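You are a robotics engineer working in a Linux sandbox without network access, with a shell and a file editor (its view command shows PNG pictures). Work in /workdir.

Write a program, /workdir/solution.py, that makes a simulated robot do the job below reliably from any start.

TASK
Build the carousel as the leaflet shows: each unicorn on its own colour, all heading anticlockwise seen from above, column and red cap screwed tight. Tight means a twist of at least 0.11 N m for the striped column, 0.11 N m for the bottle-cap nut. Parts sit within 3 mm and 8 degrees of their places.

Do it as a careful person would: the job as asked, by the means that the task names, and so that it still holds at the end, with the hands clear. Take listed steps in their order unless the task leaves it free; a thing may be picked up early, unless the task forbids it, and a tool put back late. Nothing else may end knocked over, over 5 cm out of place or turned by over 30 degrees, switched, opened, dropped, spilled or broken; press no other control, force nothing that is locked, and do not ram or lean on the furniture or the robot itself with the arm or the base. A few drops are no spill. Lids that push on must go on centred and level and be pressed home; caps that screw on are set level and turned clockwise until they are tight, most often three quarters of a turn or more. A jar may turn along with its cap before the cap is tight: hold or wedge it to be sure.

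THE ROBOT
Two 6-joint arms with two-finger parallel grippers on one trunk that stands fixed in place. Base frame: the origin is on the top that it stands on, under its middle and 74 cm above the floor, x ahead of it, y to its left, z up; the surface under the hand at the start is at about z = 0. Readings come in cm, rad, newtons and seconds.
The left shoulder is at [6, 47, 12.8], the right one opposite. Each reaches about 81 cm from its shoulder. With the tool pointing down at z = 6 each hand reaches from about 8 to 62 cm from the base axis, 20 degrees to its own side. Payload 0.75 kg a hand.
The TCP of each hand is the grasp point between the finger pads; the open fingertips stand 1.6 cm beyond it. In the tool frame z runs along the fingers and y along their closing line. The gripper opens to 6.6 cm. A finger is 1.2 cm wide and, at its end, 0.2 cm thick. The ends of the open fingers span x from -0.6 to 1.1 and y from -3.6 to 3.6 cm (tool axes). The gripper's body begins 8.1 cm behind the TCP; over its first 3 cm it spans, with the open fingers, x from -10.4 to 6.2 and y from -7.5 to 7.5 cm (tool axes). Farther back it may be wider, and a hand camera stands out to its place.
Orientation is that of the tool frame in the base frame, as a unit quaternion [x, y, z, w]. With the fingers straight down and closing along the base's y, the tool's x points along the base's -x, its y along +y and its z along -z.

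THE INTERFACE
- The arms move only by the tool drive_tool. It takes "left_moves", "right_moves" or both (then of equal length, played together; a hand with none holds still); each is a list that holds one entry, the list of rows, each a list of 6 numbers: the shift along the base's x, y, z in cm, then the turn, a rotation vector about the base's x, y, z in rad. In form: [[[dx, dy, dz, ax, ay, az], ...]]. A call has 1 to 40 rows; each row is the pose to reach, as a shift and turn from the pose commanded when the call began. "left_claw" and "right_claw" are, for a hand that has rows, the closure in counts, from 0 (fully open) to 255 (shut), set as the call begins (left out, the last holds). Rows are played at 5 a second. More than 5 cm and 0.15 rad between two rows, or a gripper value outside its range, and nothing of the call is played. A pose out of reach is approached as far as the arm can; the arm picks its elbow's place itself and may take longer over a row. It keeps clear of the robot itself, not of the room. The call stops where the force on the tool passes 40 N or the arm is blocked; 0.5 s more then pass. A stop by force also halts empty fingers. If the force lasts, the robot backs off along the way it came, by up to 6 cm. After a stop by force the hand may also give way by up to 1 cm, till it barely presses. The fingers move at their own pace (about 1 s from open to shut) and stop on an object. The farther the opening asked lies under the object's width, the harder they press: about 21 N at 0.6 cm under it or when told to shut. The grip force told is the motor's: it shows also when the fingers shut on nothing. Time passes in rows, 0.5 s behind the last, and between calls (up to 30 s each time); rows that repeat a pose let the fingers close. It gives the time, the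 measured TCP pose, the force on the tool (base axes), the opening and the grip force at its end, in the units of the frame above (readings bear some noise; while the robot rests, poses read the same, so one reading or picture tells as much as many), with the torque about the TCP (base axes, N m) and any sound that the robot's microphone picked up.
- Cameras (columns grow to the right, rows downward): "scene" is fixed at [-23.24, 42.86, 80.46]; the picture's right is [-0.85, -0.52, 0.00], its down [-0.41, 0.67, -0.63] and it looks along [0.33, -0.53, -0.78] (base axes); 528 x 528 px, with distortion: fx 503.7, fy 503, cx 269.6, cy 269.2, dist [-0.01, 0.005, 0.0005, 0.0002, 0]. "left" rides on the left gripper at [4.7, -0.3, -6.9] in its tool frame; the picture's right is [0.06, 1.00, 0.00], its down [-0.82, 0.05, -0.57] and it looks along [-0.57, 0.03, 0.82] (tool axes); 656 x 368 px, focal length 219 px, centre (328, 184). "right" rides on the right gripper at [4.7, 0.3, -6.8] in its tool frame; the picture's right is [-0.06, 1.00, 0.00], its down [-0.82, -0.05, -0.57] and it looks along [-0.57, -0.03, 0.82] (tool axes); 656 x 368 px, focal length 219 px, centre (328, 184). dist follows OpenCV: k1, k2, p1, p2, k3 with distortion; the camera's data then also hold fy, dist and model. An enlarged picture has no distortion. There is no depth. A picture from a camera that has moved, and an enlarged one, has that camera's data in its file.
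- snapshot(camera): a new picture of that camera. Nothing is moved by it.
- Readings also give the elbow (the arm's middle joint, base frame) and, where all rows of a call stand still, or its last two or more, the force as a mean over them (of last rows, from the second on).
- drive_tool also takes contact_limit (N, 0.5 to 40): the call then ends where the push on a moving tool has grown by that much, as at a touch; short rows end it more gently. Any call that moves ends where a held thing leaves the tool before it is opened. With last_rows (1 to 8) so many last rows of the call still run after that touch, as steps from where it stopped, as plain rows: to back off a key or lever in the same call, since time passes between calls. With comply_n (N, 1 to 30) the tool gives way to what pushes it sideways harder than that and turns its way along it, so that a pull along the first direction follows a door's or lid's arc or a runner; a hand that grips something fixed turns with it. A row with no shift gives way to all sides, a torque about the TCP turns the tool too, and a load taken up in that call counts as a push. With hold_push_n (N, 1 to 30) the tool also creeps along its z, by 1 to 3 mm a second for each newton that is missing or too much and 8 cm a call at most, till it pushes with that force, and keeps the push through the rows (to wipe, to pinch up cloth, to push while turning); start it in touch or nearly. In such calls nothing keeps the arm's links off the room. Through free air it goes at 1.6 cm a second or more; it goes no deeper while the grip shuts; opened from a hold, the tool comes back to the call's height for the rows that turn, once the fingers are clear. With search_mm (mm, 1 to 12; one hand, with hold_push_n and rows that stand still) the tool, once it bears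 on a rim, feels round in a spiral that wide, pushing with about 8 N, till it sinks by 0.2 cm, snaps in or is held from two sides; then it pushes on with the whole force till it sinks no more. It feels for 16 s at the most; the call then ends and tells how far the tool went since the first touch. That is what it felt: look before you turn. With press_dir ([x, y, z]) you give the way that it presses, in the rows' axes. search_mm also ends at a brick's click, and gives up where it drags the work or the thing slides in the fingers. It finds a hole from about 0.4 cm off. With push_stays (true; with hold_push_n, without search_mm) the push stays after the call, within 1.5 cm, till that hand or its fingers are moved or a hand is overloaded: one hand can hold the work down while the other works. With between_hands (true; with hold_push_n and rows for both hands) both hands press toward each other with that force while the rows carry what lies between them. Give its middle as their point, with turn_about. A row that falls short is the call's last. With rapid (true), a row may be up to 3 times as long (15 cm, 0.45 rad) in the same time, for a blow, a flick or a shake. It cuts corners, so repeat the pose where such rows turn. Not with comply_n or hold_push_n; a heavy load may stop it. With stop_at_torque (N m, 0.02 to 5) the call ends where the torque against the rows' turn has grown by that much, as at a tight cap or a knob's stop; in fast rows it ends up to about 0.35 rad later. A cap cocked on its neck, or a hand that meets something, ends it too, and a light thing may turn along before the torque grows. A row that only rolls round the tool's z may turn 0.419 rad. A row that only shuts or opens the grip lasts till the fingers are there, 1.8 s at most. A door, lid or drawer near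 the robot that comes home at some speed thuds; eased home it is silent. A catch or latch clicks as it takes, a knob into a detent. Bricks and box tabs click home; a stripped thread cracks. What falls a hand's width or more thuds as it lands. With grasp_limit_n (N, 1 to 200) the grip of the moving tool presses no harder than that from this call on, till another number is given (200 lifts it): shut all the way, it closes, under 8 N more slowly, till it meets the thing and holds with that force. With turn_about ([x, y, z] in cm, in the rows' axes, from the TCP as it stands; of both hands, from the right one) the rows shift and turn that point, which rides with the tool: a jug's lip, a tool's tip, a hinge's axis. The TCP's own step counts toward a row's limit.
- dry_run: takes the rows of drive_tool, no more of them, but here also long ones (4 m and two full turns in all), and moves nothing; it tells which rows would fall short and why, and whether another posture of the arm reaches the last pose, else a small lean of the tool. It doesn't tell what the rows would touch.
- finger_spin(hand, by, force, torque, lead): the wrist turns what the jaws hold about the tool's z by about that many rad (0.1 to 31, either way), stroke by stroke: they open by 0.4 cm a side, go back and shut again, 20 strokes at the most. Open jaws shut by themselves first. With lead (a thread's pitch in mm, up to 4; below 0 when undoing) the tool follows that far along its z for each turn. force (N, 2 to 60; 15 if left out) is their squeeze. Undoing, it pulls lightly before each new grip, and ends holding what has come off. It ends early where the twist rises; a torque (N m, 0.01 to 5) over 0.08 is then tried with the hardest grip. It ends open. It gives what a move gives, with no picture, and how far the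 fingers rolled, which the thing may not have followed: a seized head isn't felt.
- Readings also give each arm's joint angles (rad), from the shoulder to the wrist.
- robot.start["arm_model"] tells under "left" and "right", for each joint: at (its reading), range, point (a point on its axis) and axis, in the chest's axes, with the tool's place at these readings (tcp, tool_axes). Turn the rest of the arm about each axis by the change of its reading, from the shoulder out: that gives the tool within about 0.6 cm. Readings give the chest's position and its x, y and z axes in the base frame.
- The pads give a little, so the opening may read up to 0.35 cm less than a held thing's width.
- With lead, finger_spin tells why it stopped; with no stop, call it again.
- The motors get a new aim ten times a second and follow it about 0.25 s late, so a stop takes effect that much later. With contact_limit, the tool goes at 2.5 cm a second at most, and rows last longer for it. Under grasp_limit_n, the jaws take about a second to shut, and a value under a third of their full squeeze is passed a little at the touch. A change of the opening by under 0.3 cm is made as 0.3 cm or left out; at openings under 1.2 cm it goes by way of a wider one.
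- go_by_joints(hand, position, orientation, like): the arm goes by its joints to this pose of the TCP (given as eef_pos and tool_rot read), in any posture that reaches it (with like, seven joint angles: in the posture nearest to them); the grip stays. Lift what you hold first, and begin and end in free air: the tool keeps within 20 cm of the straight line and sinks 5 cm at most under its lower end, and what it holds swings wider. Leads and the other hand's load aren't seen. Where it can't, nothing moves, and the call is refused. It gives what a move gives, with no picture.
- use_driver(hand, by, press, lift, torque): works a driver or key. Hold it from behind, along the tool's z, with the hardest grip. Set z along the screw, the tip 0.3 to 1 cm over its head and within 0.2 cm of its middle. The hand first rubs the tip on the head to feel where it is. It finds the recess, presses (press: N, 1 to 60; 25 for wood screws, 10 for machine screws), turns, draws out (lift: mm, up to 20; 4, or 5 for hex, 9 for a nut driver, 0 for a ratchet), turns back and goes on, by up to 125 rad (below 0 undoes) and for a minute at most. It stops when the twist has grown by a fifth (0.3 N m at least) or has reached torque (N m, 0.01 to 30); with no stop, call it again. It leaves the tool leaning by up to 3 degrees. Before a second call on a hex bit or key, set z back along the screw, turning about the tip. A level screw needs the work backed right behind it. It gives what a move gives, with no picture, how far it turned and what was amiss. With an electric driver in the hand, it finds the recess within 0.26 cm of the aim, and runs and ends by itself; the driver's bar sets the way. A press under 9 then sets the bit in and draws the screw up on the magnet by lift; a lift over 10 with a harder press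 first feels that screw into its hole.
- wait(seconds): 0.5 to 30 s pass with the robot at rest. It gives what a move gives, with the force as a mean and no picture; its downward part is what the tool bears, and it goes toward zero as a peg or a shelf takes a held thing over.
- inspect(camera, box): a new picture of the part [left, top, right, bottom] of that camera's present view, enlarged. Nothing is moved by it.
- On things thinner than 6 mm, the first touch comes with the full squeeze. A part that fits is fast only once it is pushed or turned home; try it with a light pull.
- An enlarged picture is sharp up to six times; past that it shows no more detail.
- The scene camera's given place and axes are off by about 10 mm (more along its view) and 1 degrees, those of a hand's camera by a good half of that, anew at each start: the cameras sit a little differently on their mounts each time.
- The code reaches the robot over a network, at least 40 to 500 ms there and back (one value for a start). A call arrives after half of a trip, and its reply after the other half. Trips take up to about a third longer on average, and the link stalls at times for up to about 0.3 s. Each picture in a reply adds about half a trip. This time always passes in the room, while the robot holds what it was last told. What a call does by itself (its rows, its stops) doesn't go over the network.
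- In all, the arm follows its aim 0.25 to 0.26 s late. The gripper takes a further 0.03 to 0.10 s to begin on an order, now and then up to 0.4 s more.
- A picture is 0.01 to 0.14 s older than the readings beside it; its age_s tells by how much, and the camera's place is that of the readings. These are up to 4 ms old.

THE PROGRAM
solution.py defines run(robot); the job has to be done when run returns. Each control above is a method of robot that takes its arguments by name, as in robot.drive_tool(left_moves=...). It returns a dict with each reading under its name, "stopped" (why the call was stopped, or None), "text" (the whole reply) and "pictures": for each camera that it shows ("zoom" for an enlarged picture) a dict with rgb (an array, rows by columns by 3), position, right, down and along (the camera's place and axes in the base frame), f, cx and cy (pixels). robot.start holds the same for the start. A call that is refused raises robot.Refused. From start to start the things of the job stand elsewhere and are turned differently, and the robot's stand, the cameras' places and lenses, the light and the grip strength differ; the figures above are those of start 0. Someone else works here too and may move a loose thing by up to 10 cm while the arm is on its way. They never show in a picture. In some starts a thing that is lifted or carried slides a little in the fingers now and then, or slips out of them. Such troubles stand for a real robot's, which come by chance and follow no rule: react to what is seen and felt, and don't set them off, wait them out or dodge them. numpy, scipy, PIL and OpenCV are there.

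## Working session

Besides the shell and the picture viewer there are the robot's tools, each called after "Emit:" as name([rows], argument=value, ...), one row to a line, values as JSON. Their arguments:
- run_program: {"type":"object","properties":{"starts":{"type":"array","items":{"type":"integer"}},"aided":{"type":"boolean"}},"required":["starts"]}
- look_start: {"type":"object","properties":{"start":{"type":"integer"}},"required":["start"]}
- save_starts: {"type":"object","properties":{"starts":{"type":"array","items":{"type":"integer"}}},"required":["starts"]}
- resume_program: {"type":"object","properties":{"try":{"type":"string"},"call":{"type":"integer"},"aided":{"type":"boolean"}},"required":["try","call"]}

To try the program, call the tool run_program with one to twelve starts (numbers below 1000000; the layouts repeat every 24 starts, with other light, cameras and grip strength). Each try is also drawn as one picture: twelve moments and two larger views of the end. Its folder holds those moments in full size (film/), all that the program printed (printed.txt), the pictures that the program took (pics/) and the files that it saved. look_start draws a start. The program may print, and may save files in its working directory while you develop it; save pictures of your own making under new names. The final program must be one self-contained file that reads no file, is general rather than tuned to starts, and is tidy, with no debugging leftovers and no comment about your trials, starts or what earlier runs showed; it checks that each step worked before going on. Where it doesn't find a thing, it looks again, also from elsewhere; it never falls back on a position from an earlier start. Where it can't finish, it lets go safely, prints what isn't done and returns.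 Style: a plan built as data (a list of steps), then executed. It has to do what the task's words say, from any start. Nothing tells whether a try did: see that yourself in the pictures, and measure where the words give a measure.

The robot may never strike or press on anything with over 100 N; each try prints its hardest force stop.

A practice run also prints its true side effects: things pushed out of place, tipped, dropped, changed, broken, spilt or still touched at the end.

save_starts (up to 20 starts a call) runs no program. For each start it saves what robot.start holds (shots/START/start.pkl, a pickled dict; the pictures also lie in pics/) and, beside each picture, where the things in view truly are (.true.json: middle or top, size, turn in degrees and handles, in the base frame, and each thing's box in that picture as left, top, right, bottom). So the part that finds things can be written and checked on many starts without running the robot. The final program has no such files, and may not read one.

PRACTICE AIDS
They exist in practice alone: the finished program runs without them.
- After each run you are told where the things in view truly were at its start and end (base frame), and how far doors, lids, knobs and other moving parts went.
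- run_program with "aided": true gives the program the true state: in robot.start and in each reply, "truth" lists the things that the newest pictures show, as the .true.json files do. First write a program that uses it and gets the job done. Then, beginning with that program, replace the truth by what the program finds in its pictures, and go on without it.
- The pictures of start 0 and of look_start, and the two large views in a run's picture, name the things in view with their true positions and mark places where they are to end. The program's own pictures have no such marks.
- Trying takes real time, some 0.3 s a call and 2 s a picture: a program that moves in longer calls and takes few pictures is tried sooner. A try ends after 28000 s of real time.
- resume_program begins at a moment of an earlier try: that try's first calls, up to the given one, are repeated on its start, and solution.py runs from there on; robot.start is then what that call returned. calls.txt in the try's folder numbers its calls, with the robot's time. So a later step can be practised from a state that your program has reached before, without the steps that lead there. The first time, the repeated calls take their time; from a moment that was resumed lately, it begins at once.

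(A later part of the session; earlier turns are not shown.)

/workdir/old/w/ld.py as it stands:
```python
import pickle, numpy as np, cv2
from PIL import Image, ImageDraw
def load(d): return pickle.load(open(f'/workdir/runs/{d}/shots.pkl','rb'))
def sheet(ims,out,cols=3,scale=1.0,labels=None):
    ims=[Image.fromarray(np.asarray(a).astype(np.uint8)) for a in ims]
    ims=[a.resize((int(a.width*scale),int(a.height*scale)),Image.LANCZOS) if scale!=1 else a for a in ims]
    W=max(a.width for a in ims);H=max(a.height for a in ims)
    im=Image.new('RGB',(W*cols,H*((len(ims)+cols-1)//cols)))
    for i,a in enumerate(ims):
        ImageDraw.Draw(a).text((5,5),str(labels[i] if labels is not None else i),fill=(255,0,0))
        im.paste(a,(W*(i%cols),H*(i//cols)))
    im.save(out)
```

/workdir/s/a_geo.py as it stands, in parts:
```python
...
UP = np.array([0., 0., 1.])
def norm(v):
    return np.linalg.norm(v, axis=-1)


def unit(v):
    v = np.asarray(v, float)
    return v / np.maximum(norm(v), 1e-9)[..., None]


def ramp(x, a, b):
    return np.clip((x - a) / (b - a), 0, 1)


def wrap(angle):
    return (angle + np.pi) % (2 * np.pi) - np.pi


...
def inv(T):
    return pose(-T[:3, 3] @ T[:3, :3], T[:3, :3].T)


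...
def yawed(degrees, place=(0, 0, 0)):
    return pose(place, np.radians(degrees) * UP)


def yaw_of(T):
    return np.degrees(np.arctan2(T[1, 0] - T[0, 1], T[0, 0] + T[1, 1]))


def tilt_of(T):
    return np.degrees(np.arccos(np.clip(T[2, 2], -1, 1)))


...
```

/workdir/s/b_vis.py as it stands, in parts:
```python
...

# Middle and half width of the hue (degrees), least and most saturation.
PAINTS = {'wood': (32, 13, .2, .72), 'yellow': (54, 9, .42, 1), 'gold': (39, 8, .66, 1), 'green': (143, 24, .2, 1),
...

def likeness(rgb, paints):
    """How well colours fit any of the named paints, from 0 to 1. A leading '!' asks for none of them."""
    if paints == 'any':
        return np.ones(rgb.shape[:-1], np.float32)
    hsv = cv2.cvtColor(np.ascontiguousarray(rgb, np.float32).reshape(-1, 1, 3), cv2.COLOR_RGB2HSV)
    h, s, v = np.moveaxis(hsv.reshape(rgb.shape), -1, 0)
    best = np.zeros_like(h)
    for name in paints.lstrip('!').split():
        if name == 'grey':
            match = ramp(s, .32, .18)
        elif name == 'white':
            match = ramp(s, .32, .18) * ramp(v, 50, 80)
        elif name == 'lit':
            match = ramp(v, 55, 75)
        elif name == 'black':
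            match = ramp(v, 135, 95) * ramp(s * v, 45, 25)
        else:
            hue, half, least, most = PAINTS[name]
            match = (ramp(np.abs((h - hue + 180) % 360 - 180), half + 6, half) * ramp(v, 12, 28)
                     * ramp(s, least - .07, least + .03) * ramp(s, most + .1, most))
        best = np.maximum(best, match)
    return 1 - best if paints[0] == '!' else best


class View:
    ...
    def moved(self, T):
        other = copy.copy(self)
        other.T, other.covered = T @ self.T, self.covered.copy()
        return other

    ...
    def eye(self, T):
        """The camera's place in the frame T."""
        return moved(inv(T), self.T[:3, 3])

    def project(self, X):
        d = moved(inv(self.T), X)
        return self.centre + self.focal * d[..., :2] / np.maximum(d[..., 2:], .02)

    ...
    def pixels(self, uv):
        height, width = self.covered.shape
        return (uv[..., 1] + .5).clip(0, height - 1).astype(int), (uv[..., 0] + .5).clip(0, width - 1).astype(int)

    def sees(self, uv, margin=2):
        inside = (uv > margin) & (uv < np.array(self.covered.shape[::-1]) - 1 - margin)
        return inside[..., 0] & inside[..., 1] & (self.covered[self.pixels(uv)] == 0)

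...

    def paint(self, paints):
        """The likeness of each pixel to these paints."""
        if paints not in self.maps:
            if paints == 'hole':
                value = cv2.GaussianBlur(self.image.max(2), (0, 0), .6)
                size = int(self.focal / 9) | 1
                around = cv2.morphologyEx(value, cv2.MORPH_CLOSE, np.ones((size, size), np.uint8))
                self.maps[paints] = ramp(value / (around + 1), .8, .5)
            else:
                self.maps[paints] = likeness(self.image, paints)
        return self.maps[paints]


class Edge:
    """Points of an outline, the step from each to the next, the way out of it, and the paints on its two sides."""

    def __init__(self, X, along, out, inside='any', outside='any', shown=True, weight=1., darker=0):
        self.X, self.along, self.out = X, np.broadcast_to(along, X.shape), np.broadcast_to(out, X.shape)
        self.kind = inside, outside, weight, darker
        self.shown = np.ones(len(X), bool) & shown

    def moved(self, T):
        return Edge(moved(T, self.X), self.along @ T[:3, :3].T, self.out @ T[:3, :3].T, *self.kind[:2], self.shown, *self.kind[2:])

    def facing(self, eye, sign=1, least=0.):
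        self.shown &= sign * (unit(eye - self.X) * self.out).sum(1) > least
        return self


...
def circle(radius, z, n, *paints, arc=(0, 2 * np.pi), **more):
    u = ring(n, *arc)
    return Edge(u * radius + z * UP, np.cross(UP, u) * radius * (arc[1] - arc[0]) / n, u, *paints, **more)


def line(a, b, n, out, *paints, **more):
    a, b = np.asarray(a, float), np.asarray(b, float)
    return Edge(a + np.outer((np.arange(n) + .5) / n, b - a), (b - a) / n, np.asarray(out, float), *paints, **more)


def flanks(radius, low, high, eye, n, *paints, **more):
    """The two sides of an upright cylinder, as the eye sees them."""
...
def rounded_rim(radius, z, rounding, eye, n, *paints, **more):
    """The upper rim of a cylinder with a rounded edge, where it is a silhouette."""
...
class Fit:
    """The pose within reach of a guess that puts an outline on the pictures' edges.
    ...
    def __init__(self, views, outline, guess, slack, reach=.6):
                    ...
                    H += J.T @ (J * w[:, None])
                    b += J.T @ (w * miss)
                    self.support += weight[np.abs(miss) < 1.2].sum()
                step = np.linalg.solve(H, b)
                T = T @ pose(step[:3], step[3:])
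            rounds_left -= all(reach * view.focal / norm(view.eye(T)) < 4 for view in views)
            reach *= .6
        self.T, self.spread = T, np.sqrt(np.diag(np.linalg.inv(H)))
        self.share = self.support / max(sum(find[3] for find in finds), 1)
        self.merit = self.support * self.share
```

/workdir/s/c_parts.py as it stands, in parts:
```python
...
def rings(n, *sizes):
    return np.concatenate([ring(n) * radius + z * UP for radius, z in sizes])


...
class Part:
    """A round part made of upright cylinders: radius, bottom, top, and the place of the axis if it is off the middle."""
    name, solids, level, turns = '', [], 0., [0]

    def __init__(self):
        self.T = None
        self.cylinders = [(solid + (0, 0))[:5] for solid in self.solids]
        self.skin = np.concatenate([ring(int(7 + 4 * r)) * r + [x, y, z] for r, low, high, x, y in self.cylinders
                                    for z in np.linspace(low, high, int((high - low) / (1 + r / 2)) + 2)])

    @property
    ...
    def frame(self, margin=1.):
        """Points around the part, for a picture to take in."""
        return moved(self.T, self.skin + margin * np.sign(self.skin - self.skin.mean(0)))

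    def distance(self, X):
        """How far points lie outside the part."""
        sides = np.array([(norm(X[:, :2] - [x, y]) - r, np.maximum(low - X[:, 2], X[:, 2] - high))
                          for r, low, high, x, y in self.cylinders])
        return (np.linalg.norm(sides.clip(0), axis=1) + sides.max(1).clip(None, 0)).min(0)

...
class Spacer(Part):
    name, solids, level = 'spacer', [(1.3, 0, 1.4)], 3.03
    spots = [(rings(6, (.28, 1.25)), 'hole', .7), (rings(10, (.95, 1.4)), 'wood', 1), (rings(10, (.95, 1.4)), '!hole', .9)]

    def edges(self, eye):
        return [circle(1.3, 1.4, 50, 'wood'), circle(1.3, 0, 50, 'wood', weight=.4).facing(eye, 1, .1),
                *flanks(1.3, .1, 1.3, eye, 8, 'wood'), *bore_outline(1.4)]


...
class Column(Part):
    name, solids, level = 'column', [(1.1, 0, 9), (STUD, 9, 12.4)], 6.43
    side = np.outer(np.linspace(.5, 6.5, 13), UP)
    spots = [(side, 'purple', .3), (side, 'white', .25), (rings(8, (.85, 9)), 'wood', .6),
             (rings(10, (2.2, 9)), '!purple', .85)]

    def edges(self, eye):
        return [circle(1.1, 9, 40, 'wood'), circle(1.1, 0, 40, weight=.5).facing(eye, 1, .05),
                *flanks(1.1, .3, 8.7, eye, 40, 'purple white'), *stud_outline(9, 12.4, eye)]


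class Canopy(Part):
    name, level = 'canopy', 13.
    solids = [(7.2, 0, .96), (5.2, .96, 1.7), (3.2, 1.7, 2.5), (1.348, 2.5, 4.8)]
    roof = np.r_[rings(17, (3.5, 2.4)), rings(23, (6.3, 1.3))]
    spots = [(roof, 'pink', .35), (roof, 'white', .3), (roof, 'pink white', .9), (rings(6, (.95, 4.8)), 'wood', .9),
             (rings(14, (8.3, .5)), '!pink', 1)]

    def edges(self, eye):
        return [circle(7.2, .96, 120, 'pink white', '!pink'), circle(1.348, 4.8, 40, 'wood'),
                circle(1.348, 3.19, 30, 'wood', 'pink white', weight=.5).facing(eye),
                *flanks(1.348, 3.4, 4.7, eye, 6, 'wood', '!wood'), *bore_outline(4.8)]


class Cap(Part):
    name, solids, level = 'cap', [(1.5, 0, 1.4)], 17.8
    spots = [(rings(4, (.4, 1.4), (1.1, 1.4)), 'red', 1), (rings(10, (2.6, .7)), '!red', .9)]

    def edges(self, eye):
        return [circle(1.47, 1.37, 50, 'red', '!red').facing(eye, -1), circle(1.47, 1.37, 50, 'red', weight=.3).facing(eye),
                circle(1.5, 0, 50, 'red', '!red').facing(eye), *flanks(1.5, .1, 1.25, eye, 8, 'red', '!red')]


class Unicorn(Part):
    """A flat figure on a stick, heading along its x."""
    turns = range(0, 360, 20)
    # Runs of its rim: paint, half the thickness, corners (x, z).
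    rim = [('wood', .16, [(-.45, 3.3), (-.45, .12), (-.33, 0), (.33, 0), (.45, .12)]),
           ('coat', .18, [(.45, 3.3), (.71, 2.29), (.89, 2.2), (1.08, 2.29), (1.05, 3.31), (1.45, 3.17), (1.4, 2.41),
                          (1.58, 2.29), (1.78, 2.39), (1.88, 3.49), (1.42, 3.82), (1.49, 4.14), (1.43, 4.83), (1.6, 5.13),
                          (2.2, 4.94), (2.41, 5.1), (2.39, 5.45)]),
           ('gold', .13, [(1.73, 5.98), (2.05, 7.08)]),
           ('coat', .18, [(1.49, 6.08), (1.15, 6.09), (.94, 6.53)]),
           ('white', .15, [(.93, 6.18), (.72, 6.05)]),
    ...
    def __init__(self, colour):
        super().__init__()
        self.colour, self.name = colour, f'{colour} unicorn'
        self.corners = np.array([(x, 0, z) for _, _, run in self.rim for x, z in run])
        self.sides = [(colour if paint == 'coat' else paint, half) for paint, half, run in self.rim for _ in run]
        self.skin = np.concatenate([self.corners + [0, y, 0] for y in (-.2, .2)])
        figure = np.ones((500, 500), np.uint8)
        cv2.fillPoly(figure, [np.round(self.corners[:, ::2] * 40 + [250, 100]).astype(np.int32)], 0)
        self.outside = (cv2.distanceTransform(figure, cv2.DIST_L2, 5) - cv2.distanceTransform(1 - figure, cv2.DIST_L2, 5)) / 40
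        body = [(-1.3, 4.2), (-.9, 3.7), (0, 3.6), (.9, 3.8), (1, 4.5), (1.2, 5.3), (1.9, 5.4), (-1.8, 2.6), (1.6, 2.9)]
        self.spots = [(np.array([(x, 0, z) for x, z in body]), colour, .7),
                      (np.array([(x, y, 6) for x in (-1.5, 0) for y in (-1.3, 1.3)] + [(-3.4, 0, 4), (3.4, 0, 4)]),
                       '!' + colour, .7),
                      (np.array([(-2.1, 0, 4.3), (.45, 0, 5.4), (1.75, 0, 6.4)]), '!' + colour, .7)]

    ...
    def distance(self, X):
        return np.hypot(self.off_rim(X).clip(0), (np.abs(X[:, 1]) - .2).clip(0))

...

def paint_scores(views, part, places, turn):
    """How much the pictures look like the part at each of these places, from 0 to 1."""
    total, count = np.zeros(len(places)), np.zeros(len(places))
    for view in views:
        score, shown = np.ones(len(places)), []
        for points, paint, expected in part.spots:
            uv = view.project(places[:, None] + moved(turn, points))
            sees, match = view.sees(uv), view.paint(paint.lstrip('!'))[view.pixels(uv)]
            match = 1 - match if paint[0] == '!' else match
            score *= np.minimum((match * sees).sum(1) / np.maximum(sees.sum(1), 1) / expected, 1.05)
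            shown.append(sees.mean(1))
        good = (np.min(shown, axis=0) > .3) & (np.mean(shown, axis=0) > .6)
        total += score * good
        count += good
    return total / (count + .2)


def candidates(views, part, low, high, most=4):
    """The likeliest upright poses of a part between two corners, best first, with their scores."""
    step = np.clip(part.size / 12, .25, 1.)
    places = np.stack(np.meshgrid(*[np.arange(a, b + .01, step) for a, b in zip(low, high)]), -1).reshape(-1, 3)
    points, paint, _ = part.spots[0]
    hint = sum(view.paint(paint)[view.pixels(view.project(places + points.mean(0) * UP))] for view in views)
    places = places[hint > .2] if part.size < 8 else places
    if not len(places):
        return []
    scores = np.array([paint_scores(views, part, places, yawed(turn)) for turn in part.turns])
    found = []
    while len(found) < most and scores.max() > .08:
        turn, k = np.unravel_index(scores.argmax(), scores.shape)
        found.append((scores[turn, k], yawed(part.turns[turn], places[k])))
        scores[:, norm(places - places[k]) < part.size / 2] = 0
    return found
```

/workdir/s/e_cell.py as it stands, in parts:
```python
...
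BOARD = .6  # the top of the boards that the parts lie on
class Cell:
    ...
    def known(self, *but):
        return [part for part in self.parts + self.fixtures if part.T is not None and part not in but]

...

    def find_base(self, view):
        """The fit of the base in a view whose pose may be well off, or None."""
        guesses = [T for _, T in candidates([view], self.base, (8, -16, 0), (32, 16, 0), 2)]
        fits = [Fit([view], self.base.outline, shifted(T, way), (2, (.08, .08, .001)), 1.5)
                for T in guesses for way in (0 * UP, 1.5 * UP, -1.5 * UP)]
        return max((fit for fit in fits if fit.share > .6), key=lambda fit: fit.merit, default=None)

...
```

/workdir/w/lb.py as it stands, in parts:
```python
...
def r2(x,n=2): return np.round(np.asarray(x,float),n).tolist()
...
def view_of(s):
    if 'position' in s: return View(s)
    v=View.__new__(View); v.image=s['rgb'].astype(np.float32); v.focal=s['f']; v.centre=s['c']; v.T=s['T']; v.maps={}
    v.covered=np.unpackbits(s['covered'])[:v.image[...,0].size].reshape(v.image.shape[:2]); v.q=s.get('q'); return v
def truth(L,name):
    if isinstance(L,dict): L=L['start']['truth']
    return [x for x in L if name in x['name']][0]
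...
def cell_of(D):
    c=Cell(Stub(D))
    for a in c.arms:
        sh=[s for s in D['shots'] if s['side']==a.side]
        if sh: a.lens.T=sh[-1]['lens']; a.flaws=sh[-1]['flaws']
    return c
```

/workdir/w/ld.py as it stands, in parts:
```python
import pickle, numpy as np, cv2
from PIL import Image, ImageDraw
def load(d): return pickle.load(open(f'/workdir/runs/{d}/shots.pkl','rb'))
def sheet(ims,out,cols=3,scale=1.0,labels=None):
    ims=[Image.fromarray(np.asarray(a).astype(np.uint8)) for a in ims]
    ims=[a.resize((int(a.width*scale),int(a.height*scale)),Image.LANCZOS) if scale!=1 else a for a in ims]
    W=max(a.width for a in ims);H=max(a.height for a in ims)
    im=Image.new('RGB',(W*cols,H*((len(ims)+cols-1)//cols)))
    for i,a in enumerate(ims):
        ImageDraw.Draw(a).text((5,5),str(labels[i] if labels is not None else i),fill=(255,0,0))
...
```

View /workdir/w/a.png

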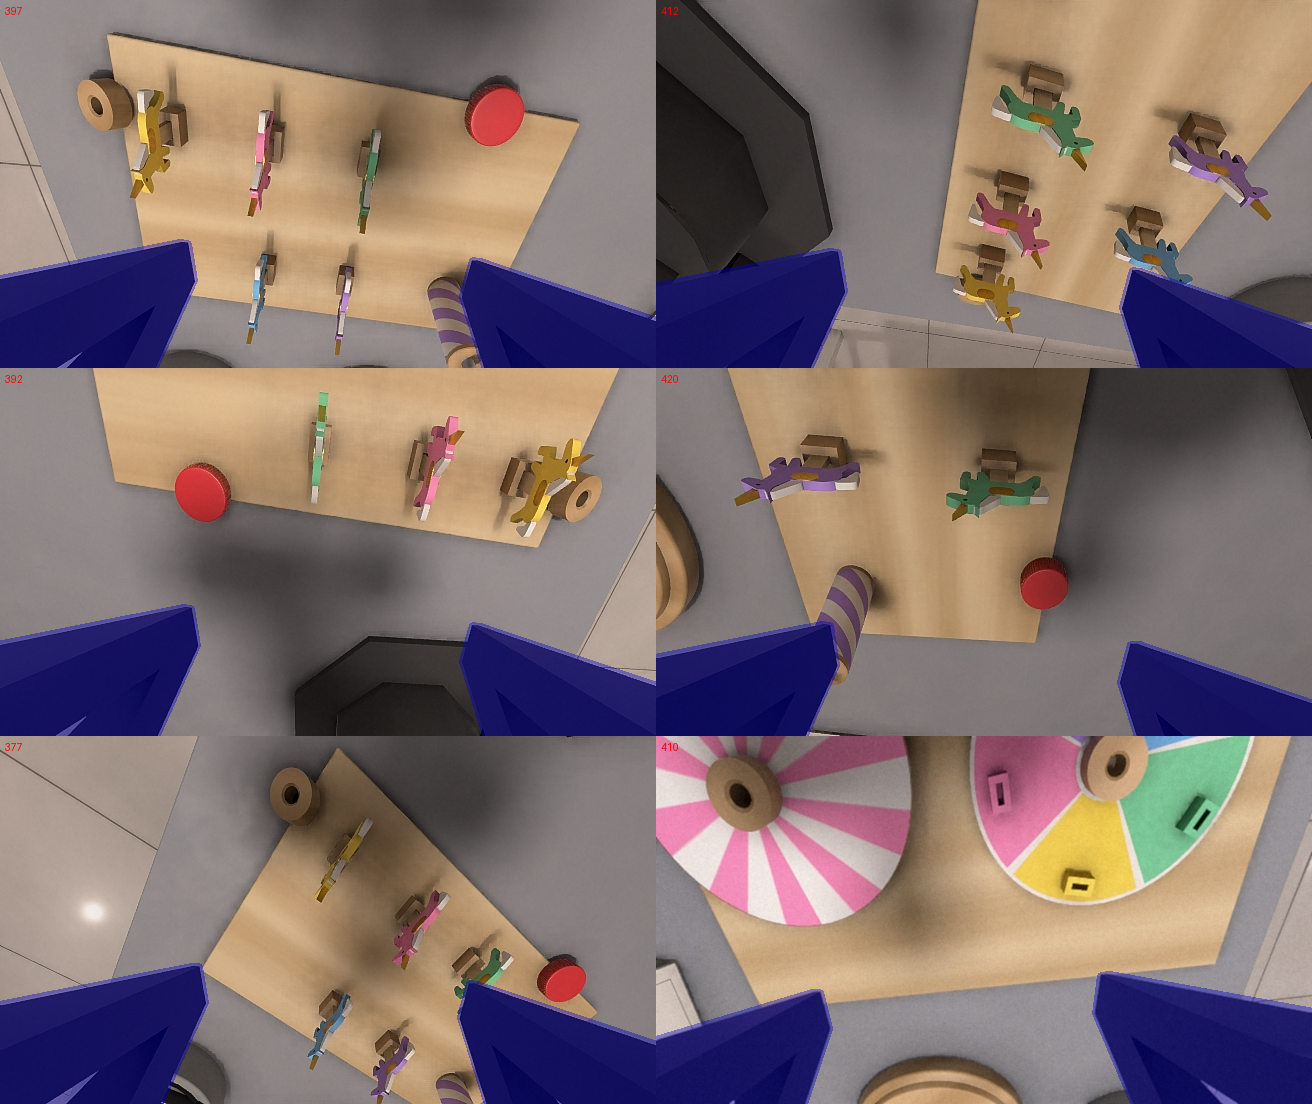

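```bash
cd /workdir/w; cat >> lb.py <<'EOF'
def load2(d): return pickle.load(open(f'/workdir/runs/{d}/shots2.pkl','rb'))
TN={'spacer':'spacer','cap':'nut','deck':'carousel deck','canopy':'striped canopy','column':'column','base':'carousel base'}
def true_pose(D,part):
    t=truth(D,TN.get(part.name) or part.colour+' carousel'); c=np.array(t['centre']); h=t['size'][2]
    return yawed(t['yaw']-90*(part.name=='deck'),c-[0,0,h/2]),t
EOF
cat > t10.py <<'EOF'
exec(open('lb.py').read())
import time
for d in sorted(glob.glob('/workdir/runs/011_*')):
    d=os.path.basename(d); D=load2(d); c=cell_of(D); txt=d
    V={s:[view_of(x) for x in D['shots'] if x['tag']=='survey' and x['side']==s] for s in ('left','right')}
    t=time.time()
    for p in c.parts[1:]:
        T,tr=true_pose(D,p); side='left' if T[1,3]>0 else 'right'
        C=sorted([x for s,sg in (('left',1),('right',-1)) for x in candidates(V[s],p,(-8,min(4*sg,44*sg),.5),(40,max(4*sg,44*sg),.5),3)],key=lambda x:-x[0])
        k=[i for i,x in enumerate(C) if norm(x[1][:2,3]-T[:2,3])<1.5]
        if not k: txt+=f'\n  {p.name} MISSED {r2([x[0] for x in C])}'; continue
        k=k[0]; txt+=f' | {p.name[:4]} #{k} {C[k][0]:.2f}/{max([x[0] for i,x in enumerate(C) if i!=k]+[0]):.2f}'+(f' y{np.degrees(wrap(np.radians(yaw_of(C[k][1])-yaw_of(T)))):.0f}' if len(p.turns)>1 else '')
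    print(txt,'%.1f'%(time.time()-t))
EOF
python3 t10.py
```

```text
011_start0 | deck #0 0.55/0.00 y-4 | cano #0 1.14/0.34
  column MISSED [0.4, 0.39, 0.24, 0.18] | pink #4 0.51/1.00 y135 | yell #3 0.28/0.78 y135 | gree #1 0.52/0.72 y-5 | blue #1 0.85/0.96 y175 | purp #3 0.58/0.96 y15 | cap #0 1.00/0.55
  spacer MISSED [0.99, 0.92, 0.69, 0.66, 0.62, 0.56] 2.7
011_start10 | deck #0 0.34/0.00 y9 | cano #0 1.01/0.50 | colu #0 1.01/0.52 | pink #1 0.97/1.00 y10 | yell #1 0.48/0.96 y150 | gree #1 0.76/0.88 y-10 | blue #0 0.87/0.73 y-10 | purp #2 0.71/0.96 y30 | cap #0 0.95/0.53 | spac #1 0.82/0.91 2.6
011_start13 | deck #0 0.68/0.00 y3 | cano #0 0.87/0.40 | colu #1 0.38/1.00
  pink unicorn MISSED [0.96, 0.95, 0.91, 0.58, 0.5, 0.46]
  yellow unicorn MISSED [1.0, 0.69, 0.26, 0.23, 0.2, 0.13] | gree #2 0.50/0.81 y-8 | blue #0 0.75/0.75 y172 | purp #2 0.69/0.88 y12 | cap #0 1.00/0.60 | spac #2 0.77/0.97 2.4
011_start2 | deck #0 0.89/0.00 y-5 | cano #0 0.71/0.29 | colu #1 0.86/1.01 | pink #4 0.57/0.96 y10 | yell #3 0.21/0.75 y150 | gree #2 0.59/0.80 y-170 | blue #1 0.75/0.90 y-170 | purp #2 0.77/0.88 y-10 | cap #0 0.94/0.60 | spac #1 0.84/0.97 2.5
011_start23 | deck #0 0.31/0.00 y-4 | cano #0 1.16/0.32 | colu #0 0.98/0.74 | pink #1 0.93/1.05 y-9 | yell #2 0.37/0.96 y91 | gree #1 0.73/1.05 y11
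  blue unicorn MISSED [0.92, 0.82, 0.63, 0.49, 0.16] | purp #2 0.71/0.88 y171 | cap #0 0.98/0.56 | spac #1 0.89/1.03 2.6
011_start3 | deck #0 0.74/0.00 y-3 | cano #0 1.08/0.33 | colu #2 0.54/0.80 | pink #3 0.86/1.00 y10 | yell #1 0.80/0.98 y-10 | gree #1 0.69/1.00 y170 | blue #0 0.89/0.81 y-10 | purp #2 0.75/0.96 y-10 | cap #0 0.98/0.57 | spac #0 1.03/0.81 2.5
011_start5 | deck #0 0.55/0.00 y-5 | cano #0 1.09/0.53 | colu #1 1.01/1.01 | pink #3 0.77/0.91 y10 | yell #1 0.56/1.02 y-10 | gree #2 0.59/0.84 y-170 | blue #1 0.58/0.79 y-30 | purp #1 0.75/0.96 y-10 | cap #0 1.00/0.63 | spac #0 0.90/0.90 2.5
011_start7 | deck #0 0.77/0.00 y-4 | cano #0 0.78/0.45 | colu #0 1.01/0.42 | pink #1 0.93/0.94 y8 | yell #3 0.32/0.76 y88
  green unicorn MISSED [0.76, 0.65, 0.59, 0.56] | blue #0 0.78/0.75 y-172
  purple unicorn MISSED [1.02, 0.92, 0.64, 0.61, 0.4, 0.27] | cap #0 0.93/0.73
  spacer MISSED [0.92, 0.66, 0.62, 0.62, 0.54, 0.54] 2.4
```

```bash
cd /workdir/w; cat > t11.py <<'EOF'
exec(open('lb.py').read())
def hsv(c): return cv2.cvtColor(np.array(c,np.float32).reshape(-1,1,3),cv2.COLOR_RGB2HSV)[:,0]
for d in sorted(glob.glob('/workdir/runs/011_*')):
    d=os.path.basename(d); D=load2(d); c=cell_of(D)
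    for side in ('left','right'):
        px=[];wood=[]
        for s in D['shots']:
            if s['tag']=='calibrate' and s['side']==side:
                v=view_of(s)
                for L,X in ((px,rings(60,(9.5,0),(10.5,0))),(wood,rings(30,(3,3),(5,3)))):
                    uv=v.project(moved(D['base'],X)); ok=v.sees(uv); L.append(v.image[v.pixels(uv)][ok])
        g=np.median(np.concatenate(px)/np.concatenate(px).mean(1,keepdims=True),0); w=np.concatenate(wood)
        txt=f'{d[4:]} {side} table {r2(g)} v{np.median(np.concatenate(px)):.0f} wood {r2(np.median(hsv(w),0)[:2])}->{r2(np.median(hsv(w/g),0)[:2])}'
        for p in c.unicorns:
            T,tr=true_pose(D,p)
            if (T[1,3]>0)!=(side=='left'): continue
            cols=[]
            for s in D['shots']:
                if s['tag']=='survey' and s['side']==side:
                    v=view_of(s)
                    if abs(unit(v.eye(T))[1])<.3: continue
                    uv=v.project(moved(T,p.spots[0][0][:5])); cols.append(v.image[v.pixels(uv)][v.sees(uv)])
            cols=np.concatenate(cols) if cols else []
            if len(cols): txt+=f' {p.colour[0:2]} '+'%.0f,%.2f'%tuple(np.median(hsv(cols),0)[:2])+'>%.0f,%.2f'%tuple(np.median(hsv(cols/g),0)[:2])
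        print(txt)
EOF
python3 t11.py
```

```text
start0 left table [1.04, 0.99, 0.97] v130 wood [30.33, 0.46]->[33.96, 0.42] pi 350,0.51>348,0.48 ye 39,0.76>42,0.74 gr 116,0.34>126,0.36 bl 203,0.35>202,0.40 pu 291,0.32>280,0.33
start0 right table [1.01, 0.98, 1.0] v136 wood [30.68, 0.42]->[33.93, 0.42]
start10 left table [1.0, 0.99, 1.01] v125 wood [32.0, 0.41]->[33.97, 0.42] pi 334,0.39>335,0.38 ye 39,0.54>42,0.54 gr 39,0.36>45,0.36 bl 34,0.13>42,0.13 pu 34,0.32>37,0.32
start10 right table [1.04, 0.98, 0.98] v137 wood [28.8, 0.45]->[33.94, 0.41]
start13 left table [1.04, 0.97, 0.99] v137 wood [28.54, 0.44]->[33.83, 0.41] pi 32,0.51>43,0.48 ye 37,0.73>42,0.72 gr 118,0.32>125,0.35 bl 35,0.20>43,0.24 pu 294,0.34>284,0.33
start13 right table [0.96, 0.98, 1.06] v132 wood [32.03, 0.35]->[33.68, 0.42]
start2 left table [1.05, 0.98, 0.98] v136 wood [28.71, 0.45]->[33.76, 0.41] pi 338,0.40>333,0.35 ye 37,0.65>42,0.62 gr 122,0.32>129,0.36 bl 30,0.13>139,0.07 pu 294,0.32>282,0.32
start2 right table [0.99, 0.98, 1.03] v142 wood [31.05, 0.39]->[33.84, 0.41]
start23 left table [1.03, 0.97, 1.0] v161 wood [28.2, 0.42]->[34.63, 0.4]
start23 right table [1.01, 0.97, 1.02] v161 wood [29.43, 0.4]->[34.59, 0.4] pi 335,0.37>341,0.38 ye 40,0.71>42,0.72 gr 68,0.30>72,0.32 bl 204,0.29>197,0.30 pu 153,0.21>40,0.21
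start3 left table [0.96, 0.99, 1.06] v154 wood [34.53, 0.34]->[34.28, 0.4] pi 343,0.46>349,0.47 ye 44,0.69>42,0.72 gr 135,0.38>125,0.36 bl 206,0.45>202,0.39 pu 271,0.35>282,0.31
start3 right table [0.99, 0.98, 1.03] v161 wood [31.36, 0.38]->[34.34, 0.4]
start5 left table [0.99, 0.99, 1.02] v153 wood [32.36, 0.39]->[34.1, 0.41] pi 346,0.48>349,0.48 ye 42,0.72>42,0.73 gr 130,0.36>126,0.36 bl 206,0.41>202,0.39 pu 279,0.35>283,0.33
start5 right table [0.99, 0.99, 1.02] v152 wood [32.4, 0.39]->[34.05, 0.41]
start7 left table [1.03, 0.97, 1.0] v156 wood [29.32, 0.42]->[34.79, 0.4] pi 28,0.39>34,0.37 ye 33,0.38>43,0.36 gr 71,0.35>79,0.37 bl 30,0.33>39,0.31 pu 30,0.36>36,0.34
start7 right table [0.97, 0.97, 1.06] v165 wood [31.71, 0.34]->[35.31, 0.4]
```

```bash
cd /workdir/w; cat > t12.py <<'EOF'
exec(open('lb.py').read())
import matplotlib; matplotlib.use('Agg'); import matplotlib.pyplot as plt
def hsv(c): return cv2.cvtColor(np.array(c,np.float32).reshape(-1,1,3),cv2.COLOR_RGB2HSV)[:,0]
allpx=[]
for d in sorted(glob.glob('/workdir/runs/011_*')):
    d=os.path.basename(d); D=load2(d)
    if 'balanced' not in D:
      for side in ('left','right'):
        px=[]
        for s in D['shots']:
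            if s['tag']=='calibrate' and s['side']==side:
                v=view_of(s); uv=v.project(moved(D['base'],rings(60,(9.5,0),(10.5,0)))); px.append(v.image[v.pixels(uv)][v.sees(uv)])
        px=np.concatenate(px); g=np.median(px/px.mean(1,keepdims=True),0)
        for s in D['shots']:
            if s['side']==side: s['rgb']=(s['rgb']/g).clip(0,255).astype(np.uint8)
      D['balanced']=1; pickle.dump(D,open(f'/workdir/runs/{d}/shots2.pkl','wb'))
    for s in D['shots']:
        if s['tag']=='survey':
            im=cv2.GaussianBlur(s['rgb'].astype(np.float32),(0,0),.8); gr=norm(np.concatenate([cv2.Sobel(im,-1,1,0),cv2.Sobel(im,-1,0,1)],2))
            ok=(gr<40)&(im.max(2)>45); allpx.append(hsv(im[ok][::3]))
P=np.concatenate(allpx); P=P[P[:,1]>.08]
H,_,_=np.histogram2d((P[:,0]+50)%360-50,P[:,1],bins=(240,80),range=((-50,310),(0,1)))
plt.figure(figsize=(14,5)); plt.imshow(np.log(H.T+1),origin='lower',extent=(-50,310,0,1),aspect='auto',cmap='turbo'); plt.xticks(range(-50,311,10),fontsize=7); plt.tight_layout(); plt.savefig('a.png')
EOF
python3 t12.py
```

```text
Traceback (most recent call last):
  File "/workdir/w/t12.py", line 2, in <module>
    import matplotlib; matplotlib.use('Agg'); import matplotlib.pyplot as plt
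    ^^^^^^^^^^^^^^^^^
ModuleNotFoundError: No module named 'matplotlib'
```

View /workdir/w/a.png

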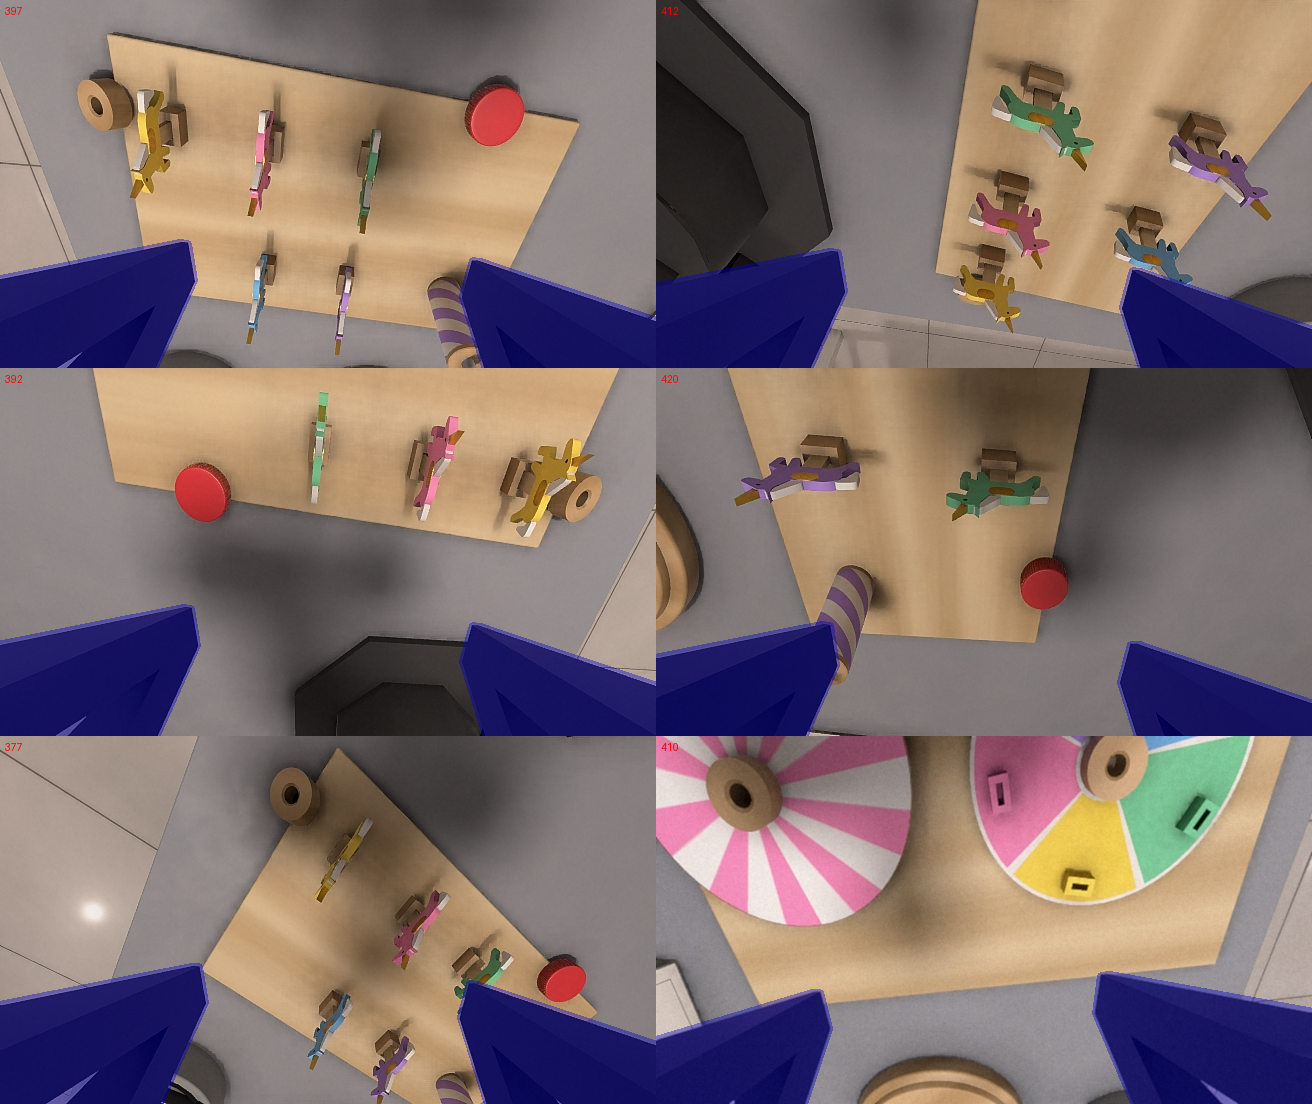

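```bash
cd /workdir/w; sed -i '/matplotlib/d; /^plt/d' t12.py; cat >> t12.py <<'EOF'
im=cv2.applyColorMap((np.log(H.T[::-1]+1)/np.log(H.max())*255).astype(np.uint8),cv2.COLORMAP_TURBO); im=cv2.resize(im,(1200,400),interpolation=cv2.INTER_NEAREST)
for h in range(-40,310,10):
    x=int((h+50)*1200/360); cv2.line(im,(x,390),(x,400),(255,255,255)); cv2.putText(im,str(h),(x-10,386),0,.33,(255,255,255))
for s in range(1,10): cv2.putText(im,'-.%d'%s,(0,404-40*s),0,.35,(255,255,255))
cv2.imwrite('a.png',im)
EOF
python3 t12.py && echo ok
```

```text
ok
```

View /workdir/w/a.png

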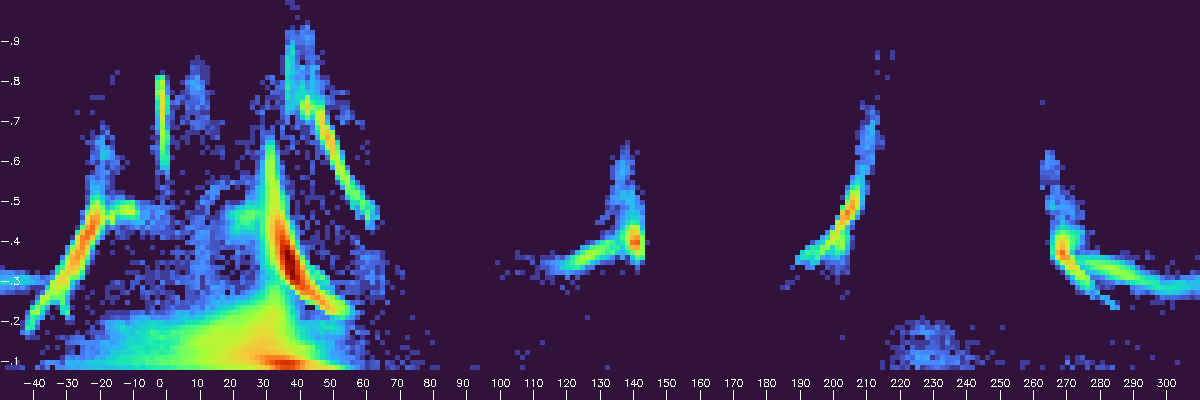

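```bash
cd /workdir/s && python3 - <<'EOF'
s=open('b_vis.py').read()
a=s.index('# Middle and half width'); b=s.index('def likeness')
s=s[:a]+'''# Middle and half width of the hue (degrees), least and most saturation there, and its fall for each degree more.
PAINTS = {'wood': (39, 15, .26, .56, .014), 'yellow': (54, 12, .47, 1, .014), 'gold': (36, 3, .7, 1, 0),
          'green': (132, 22, .24, 1, 0), 'blue': (202, 14, .26, 1, 0), 'purple': (285, 23, .21, 1, 0),
          'pink': (337, 17, .2, .56, 0), 'red': (3, 9, .56, 1, 0)}


'''+s[b:]
s=s.replace('''            hue, half, least, most = PAINTS[name]
            match = (ramp(np.abs((h - hue + 180) % 360 - 180), half + 6, half) * ramp(v, 12, 28)
                     * ramp(s, least - .07, least + .03) * ramp(s, most + .1, most))''','''            hue, half, least, most, fall = PAINTS[name]
            off = (h - hue + 180) % 360 - 180
            match = (ramp(np.abs(off), half + 5, half) * ramp(v, 12, 28)
                     * ramp(s + fall * off, least - .08, least + .02) * ramp(s + fall * off, most + .1, most))''')
a=s.index('    def paint(self'); b=s.index('class Edge')
s=s[:a]+'''    def paint(self, paints, spread=0):
        """The likeness of each pixel to these paints, at its best within so many pixels."""
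        if (paints, spread) not in self.maps:
            if spread:
                found = cv2.dilate(cv2.blur(self.paint(paints), (2, 2)), np.ones((2 * spread + 1,) * 2, np.uint8))
            elif paints == 'hole':
                value = cv2.GaussianBlur(self.image.max(2), (0, 0), .6)
                around = cv2.morphologyEx(value, cv2.MORPH_CLOSE, np.ones((int(self.focal / 9) | 1,) * 2, np.uint8))
                found = ramp(value / (around + 1), .8, .5)
            else:
                found = likeness(self.image, paints)
            self.maps[paints, spread] = found
        return self.maps[paints, spread]


'''+s[b:]
open('b_vis.py','w').write(s)

s=open('c_parts.py').read()
a=s.index('def paint_scores')
s=s[:a]+'''def paint_scores(views, part, places, turn):
    """How much the pictures look like the part at each of these places, from 0 to 1."""
    total, count = np.zeros(len(places)), np.zeros(len(places))
    for view in views:
        score, shown = np.ones(len(places)), []
        spread = int(round(.2 * view.focal / max(view.T[2, 3], 12)))
        for points, paint, expected in part.spots:
            uv, wanted = view.project(places[:, None] + moved(turn, points)), paint[0] != '!'
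            sees, match = view.sees(uv), view.paint(paint, spread * wanted)[view.pixels(uv)]
            score *= np.minimum((match * sees).sum(1) / np.maximum(sees.sum(1), 1) / expected, 1.05)
            shown.append(sees.mean(1))
        weight = (np.min(shown, axis=0) > .3) * np.mean(shown, axis=0) ** 2
        total += score * weight
        count += weight
    return total / (count + .4)


def candidates(views, part, low, high, others=(), most=3):
    """The likeliest upright poses of a part between two corners and clear of other parts, best first, with scores."""
    step = np.clip(part.size / 14, .3, 1.)
    places = np.stack(np.meshgrid(*[np.arange(a, b + .01, step) for a, b in zip(low, high)]), -1).reshape(-1, 3)
    points, paint, _ = part.spots[0]
    if part.size < 13:
        middle = places + points.mean(0) * UP
        places = places[sum(view.paint(paint, 6)[view.pixels(view.project(middle))] for view in views) > .3]
    for other in others:
        places = places[other.distance(moved(inv(other.T), places + .3 * UP)) > .8]
    if not len(places):
        return []
    scores = np.array([paint_scores(views, part, places, yawed(turn)) for turn in part.turns])
    found = []
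    while len(found) < most and scores.max() > .08:
        turn, k = np.unravel_index(scores.argmax(), scores.shape)
        found.append((scores[turn, k], yawed(part.turns[turn], places[k])))
        scores[:, norm(places - places[k]) < part.size / 2] = 0
    return found
'''
s=s.replace('''                      (np.array([(-2.1, 0, 4.3), (.45, 0, 5.4), (1.75, 0, 6.4)]), '!' + colour, .7)]''','''                      (np.array([(1.7, 0, 6.2), (1.85, 0, 6.6)]), 'gold', .8)]''')
s=s.replace("for x, z in body]), colour, .7)","for x, z in body]), colour, 1)")
s=s.replace("turns = range(0, 360, 20)","turns = range(0, 360, 15)")
s=s.replace("spots = [(side, 'purple', .3), (side, 'white', .25), (rings(8, (.85, 9)), 'wood', .6),","spots = [(side, 'purple', .6), (side, '!purple', .3), (rings(8, (.85, 9)), 'wood', .9),")
s=s.replace("(roof, 'pink', .35), (roof, 'white', .3), (roof, 'pink white', .9)","(roof, 'pink', .6), (roof, '!pink', .35), (roof, 'pink white', 1)")
s=s.replace("spots = [(rings(6, (.28, 1.25)), 'hole', .7)","spots = [(rings(6, (.2, 1.25)), 'hole', .9)")
s=s.replace('''        return [circle(1.47, 1.37, 50, 'red', '!red').facing(eye, -1), circle(1.47, 1.37, 50, 'red', weight=.3).facing(eye),
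                circle(1.5, 0, 50, 'red', '!red').facing(eye), *flanks(1.5, .1, 1.25, eye, 8, 'red', '!red')]''','''        return [rounded_rim(1.47, 1.4, .1, eye, 50, 'red', '!red'), circle(1.5, 0, 50, 'red', '!red').facing(eye),
                *flanks(1.5, .1, 1.2, eye, 8, 'red', '!red')]''')
open('c_parts.py','w').write(s)

s=open('e_cell.py').read()
s=s.replace("(32, 16, 0), 2)]","(32, 16, 0), most=2)]")
s=s.replace('''    def find_base(self''','''    def search(self, views, part, low, high):
        """The best pose of a loose part between two corners of the table, and how well the views bear it out."""
        others = [other for other in self.known(part) if other.size > 13]
        best, was = (0, 0, None), part.T
        for score, guess in candidates(views, part, (*low, BOARD - .1), (*high, BOARD), others):
            part.T = guess
            outline = self.outline([part], guess)
            near = [view for view in views if view.sees(view.project(part.frame(0))).mean() > .4]
            if near and score > .5 * best[1]:
                T = Fit(near, outline, guess, (.7, (part.lean, part.lean, .3 if len(part.turns) > 1 else .001)), .7).T
                fits = [Fit([view], outline, T, (.2, .02), .3) for view in near]
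                share = sum(fit.support for fit in fits) / (sum(fit.sought for fit in fits) + 10)
                best = max(best, (share, score, T), key=lambda found: found[0] ** 2 * found[1])
        part.T = was
        return best

    def find_base(self''')
open('e_cell.py','w').write(s)
s=open('b_vis.py').read()
s=s.replace("""        self.share = self.support / max(sum(find[3] for find in finds), 1)""","""        self.sought = sum(find[3] for find in finds)
        self.share = self.support / max(self.sought, 1)""")
open('b_vis.py','w').write(s)
s=open('c_parts.py').read()
s=s.replace("name, solids, level, turns = '', [], 0., [0]","name, solids, level, turns, lean = '', [], 0., [0], .03")
s=s.replace("name, solids, level = 'spacer', [(1.3, 0, 1.4)], 3.03","name, solids, level, lean = 'spacer', [(1.3, 0, 1.4)], 3.03, .3")
s=s.replace("name, solids, level = 'cap', [(1.5, 0, 1.4)], 17.8","name, solids, level, lean = 'cap', [(1.5, 0, 1.4)], 17.8, .3")
open('c_parts.py','w').write(s)
EOF
cd ../w; cat > t10.py <<'EOF'
exec(open('lb.py').read())
import time
P={}
for d in sorted(glob.glob('/workdir/runs/011_*')):
    d=os.path.basename(d); D=load2(d); c=cell_of(D); txt=d[4:]; c.base.T=D['base']
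    V={s:[view_of(x) for x in D['shots'] if x['tag']=='survey' and x['side']==s] for s in ('left','right')}
    t=time.time()
    for p in c.parts[1:]:
        T,tr=true_pose(D,p); side='left' if T[1,3]>0 else 'right'
        R=[c.search(V[s],p,(-8,min(4*sg,44*sg)),(40,max(4*sg,44*sg))) for s,sg in (('left',1),('right',-1))]
        R.sort(key=lambda r:-r[0]**2*r[1]); r=R[0]; p.T=r[2]
        e=norm(r[2][:2,3]-T[:2,3]) if r[2] is not None else 99
        dy=np.degrees(wrap(np.radians(yaw_of(r[2])-yaw_of(T)))) if len(p.turns)>1 and e<99 else 0
        txt+=f' |{p.name[:3]} {r[0]:.2f},{r[1]:.2f}/{R[1][0]:.2f},{R[1][1]:.2f}'+(f' BAD {e:.1f} y{dy:.0f}' if e>1.3 or abs(dy)>8 else '')+(f' t{tilt_of(r[2]):.0f}/{tr["tilt"]}' if p.lean>.1 and e<99 else '')
    P[d]={p.name:p.T for p in c.parts}
    print(txt,'%.1f'%(time.time()-t))
pickle.dump(P,open('poses011.pkl','wb'))
EOF
python3 t10.py
```

```text
Traceback (most recent call last):
  File "/workdir/w/t10.py", line 10, in <module>
    R=[c.search(V[s],p,(-8,min(4*sg,44*sg)),(40,max(4*sg,44*sg))) for s,sg in (('left',1),('right',-1))]
       ~~~~~~~~^^^^^^^^^^^^^^^^^^^^^^^^^^^^^^^^^^^^^^^^^^^^^^^^^^
  File "/workdir/s/e_cell.py", line 116, in search
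    for score, guess in candidates(views, part, (*low, BOARD - .1), (*high, BOARD), others):
                        ~~~~~~~~~~^^^^^^^^^^^^^^^^^^^^^^^^^^^^^^^^^^^^^^^^^^^^^^^^^^^^^^^^^
  File "/workdir/s/c_parts.py", line 263, in candidates
    scores = np.array([paint_scores(views, part, places, yawed(turn)) for turn in part.turns])
                       ~~~~~~~~~~~~^^^^^^^^^^^^^^^^^^^^^^^^^^^^^^^^^^
  File "/workdir/s/c_parts.py", line 242, in paint_scores
    sees, match = view.sees(uv), view.paint(paint, spread * wanted)[view.pixels(uv)]
                                 ~~~~~~~~~~^^^^^^^^^^^^^^^^^^^^^^^^
  File "/workdir/s/b_vis.py", line 98, in paint
    found = likeness(self.image, paints)
  File "/workdir/s/b_vis.py", line 28, in likeness
    hue, half, least, most, fall = PAINTS[name]
                                   ~~~~~~^^^^^^
KeyError: 'hole'
```

```bash
cd /workdir/s && python3 - <<'EOF'
s=open('b_vis.py').read()
s=s.replace("""            elif paints == 'hole':""","""            elif paints[0] == '!':
                found = 1 - self.paint(paints[1:])
            elif paints == 'hole':""")
open('b_vis.py','w').write(s)
EOF
cd ../w; python3 t10.py
```

```text
start0 |dec 0.91,0.80/0.00,0.00 |can 0.71,0.97/0.00,0.00 |col 0.52,0.69/0.00,0.00 |pin 0.69,0.74/0.00,0.00 |yel 0.69,0.92/0.04,0.13 |gre 0.47,0.63/0.00,0.00 |blu 0.68,0.57/0.00,0.00 |pur 0.51,0.80/0.00,0.00 |cap 0.66,0.95/0.00,0.00 t3/0 |spa 0.81,0.69/0.21,0.41 t23/24 7.0
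start10 |dec 0.91,0.83/0.00,0.00 |can 0.87,0.91/0.00,0.00 |col 0.44,0.80/0.00,0.00 |pin 0.74,0.71/0.00,0.00 |yel 0.71,0.98/0.00,0.00 |gre 0.70,0.54/0.00,0.00 |blu 0.67,0.63/0.00,0.00 |pur 0.40,0.68/0.00,0.00 |cap 0.87,0.84/0.00,0.00 t1/0 |spa 0.77,0.96/0.13,0.48 t15/18 5.9
start13 |dec 0.91,0.83/0.00,0.00 |can 0.90,0.92/0.00,0.00 |col 0.41,0.71/0.00,0.00 |pin 0.69,0.69/0.00,0.00 |yel 0.60,0.92/0.00,0.00 |gre 0.16,0.41/0.00,0.00 BAD 0.5 y20 |blu 0.65,0.82/0.00,0.00 |pur 0.60,0.75/0.00,0.00 |cap 0.66,0.95/0.00,0.00 t2/0 |spa 0.71,0.94/0.11,0.42 t19/20 5.7
start2 |dec 0.92,0.90/0.00,0.00 |can 0.56,0.65/0.00,0.00 |col 0.41,0.86/0.00,0.00 |pin 0.71,0.54/0.00,0.00 |yel 0.67,0.88/0.00,0.00 |gre 0.64,0.40/0.00,0.00 |blu 0.13,0.36/0.00,0.00 BAD 1.1 y-21 |pur 0.53,0.74/0.00,0.00 |cap 0.58,0.92/0.00,0.00 t6/0 |spa 0.64,0.94/0.19,0.45 t16/18 5.7
start23 |dec 0.74,0.71/0.00,0.00 |can 0.93,1.04/0.09,0.09 |col 0.28,0.78/0.09,0.17 |pin 0.19,0.66/0.00,0.00 BAD 0.2 y13 |yel 0.44,0.80/0.00,0.00 |gre 0.56,0.45/0.00,0.00 |blu 0.60,0.63/0.00,0.00 |pur 0.49,0.84/0.00,0.00 |cap 0.64,0.93/0.00,0.00 t1/0 |spa 0.84,0.92/0.11,0.53 t1/0 6.0
start3 |dec 0.84,0.80/0.00,0.00 |can 0.89,0.94/0.00,0.00 |col 0.06,0.43/0.07,0.09 BAD 8.0 y0 |pin 0.63,0.73/0.00,0.00 |yel 0.58,0.92/0.00,0.00 |gre 0.19,0.44/0.00,0.00 BAD 0.3 y10 |blu 0.68,0.45/0.00,0.00 |pur 0.56,0.73/0.00,0.00 |cap 0.40,0.91/0.00,0.00 t2/0 |spa 0.74,0.97/0.10,0.32 t1/0 6.3
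start5 |dec 0.90,0.90/0.00,0.00 |can 0.74,1.00/0.00,0.00 |col 0.48,0.61/0.05,0.08 |pin 0.41,0.70/0.00,0.00 |yel 0.49,0.77/0.04,0.13 |gre 0.36,0.49/0.00,0.00 |blu 0.57,0.40/0.00,0.00 |pur 0.38,0.73/0.00,0.00 |cap 0.57,0.95/0.00,0.00 t5/0 |spa 0.37,0.99/0.08,0.48 t6/0 7.8
start7 |dec 0.88,0.83/0.00,0.00 |can 0.85,0.95/0.00,0.00 |col 0.36,0.81/0.00,0.00 |pin 0.56,0.48/0.00,0.00 |yel 0.75,0.99/0.04,0.16 |gre 0.71,0.56/0.00,0.00 |blu 0.54,0.42/0.00,0.00 |pur 0.66,0.87/0.00,0.00 |cap 0.68,0.82/0.00,0.00 t1/0 |spa 0.73,0.88/0.12,0.36 t18/24 6.5
```

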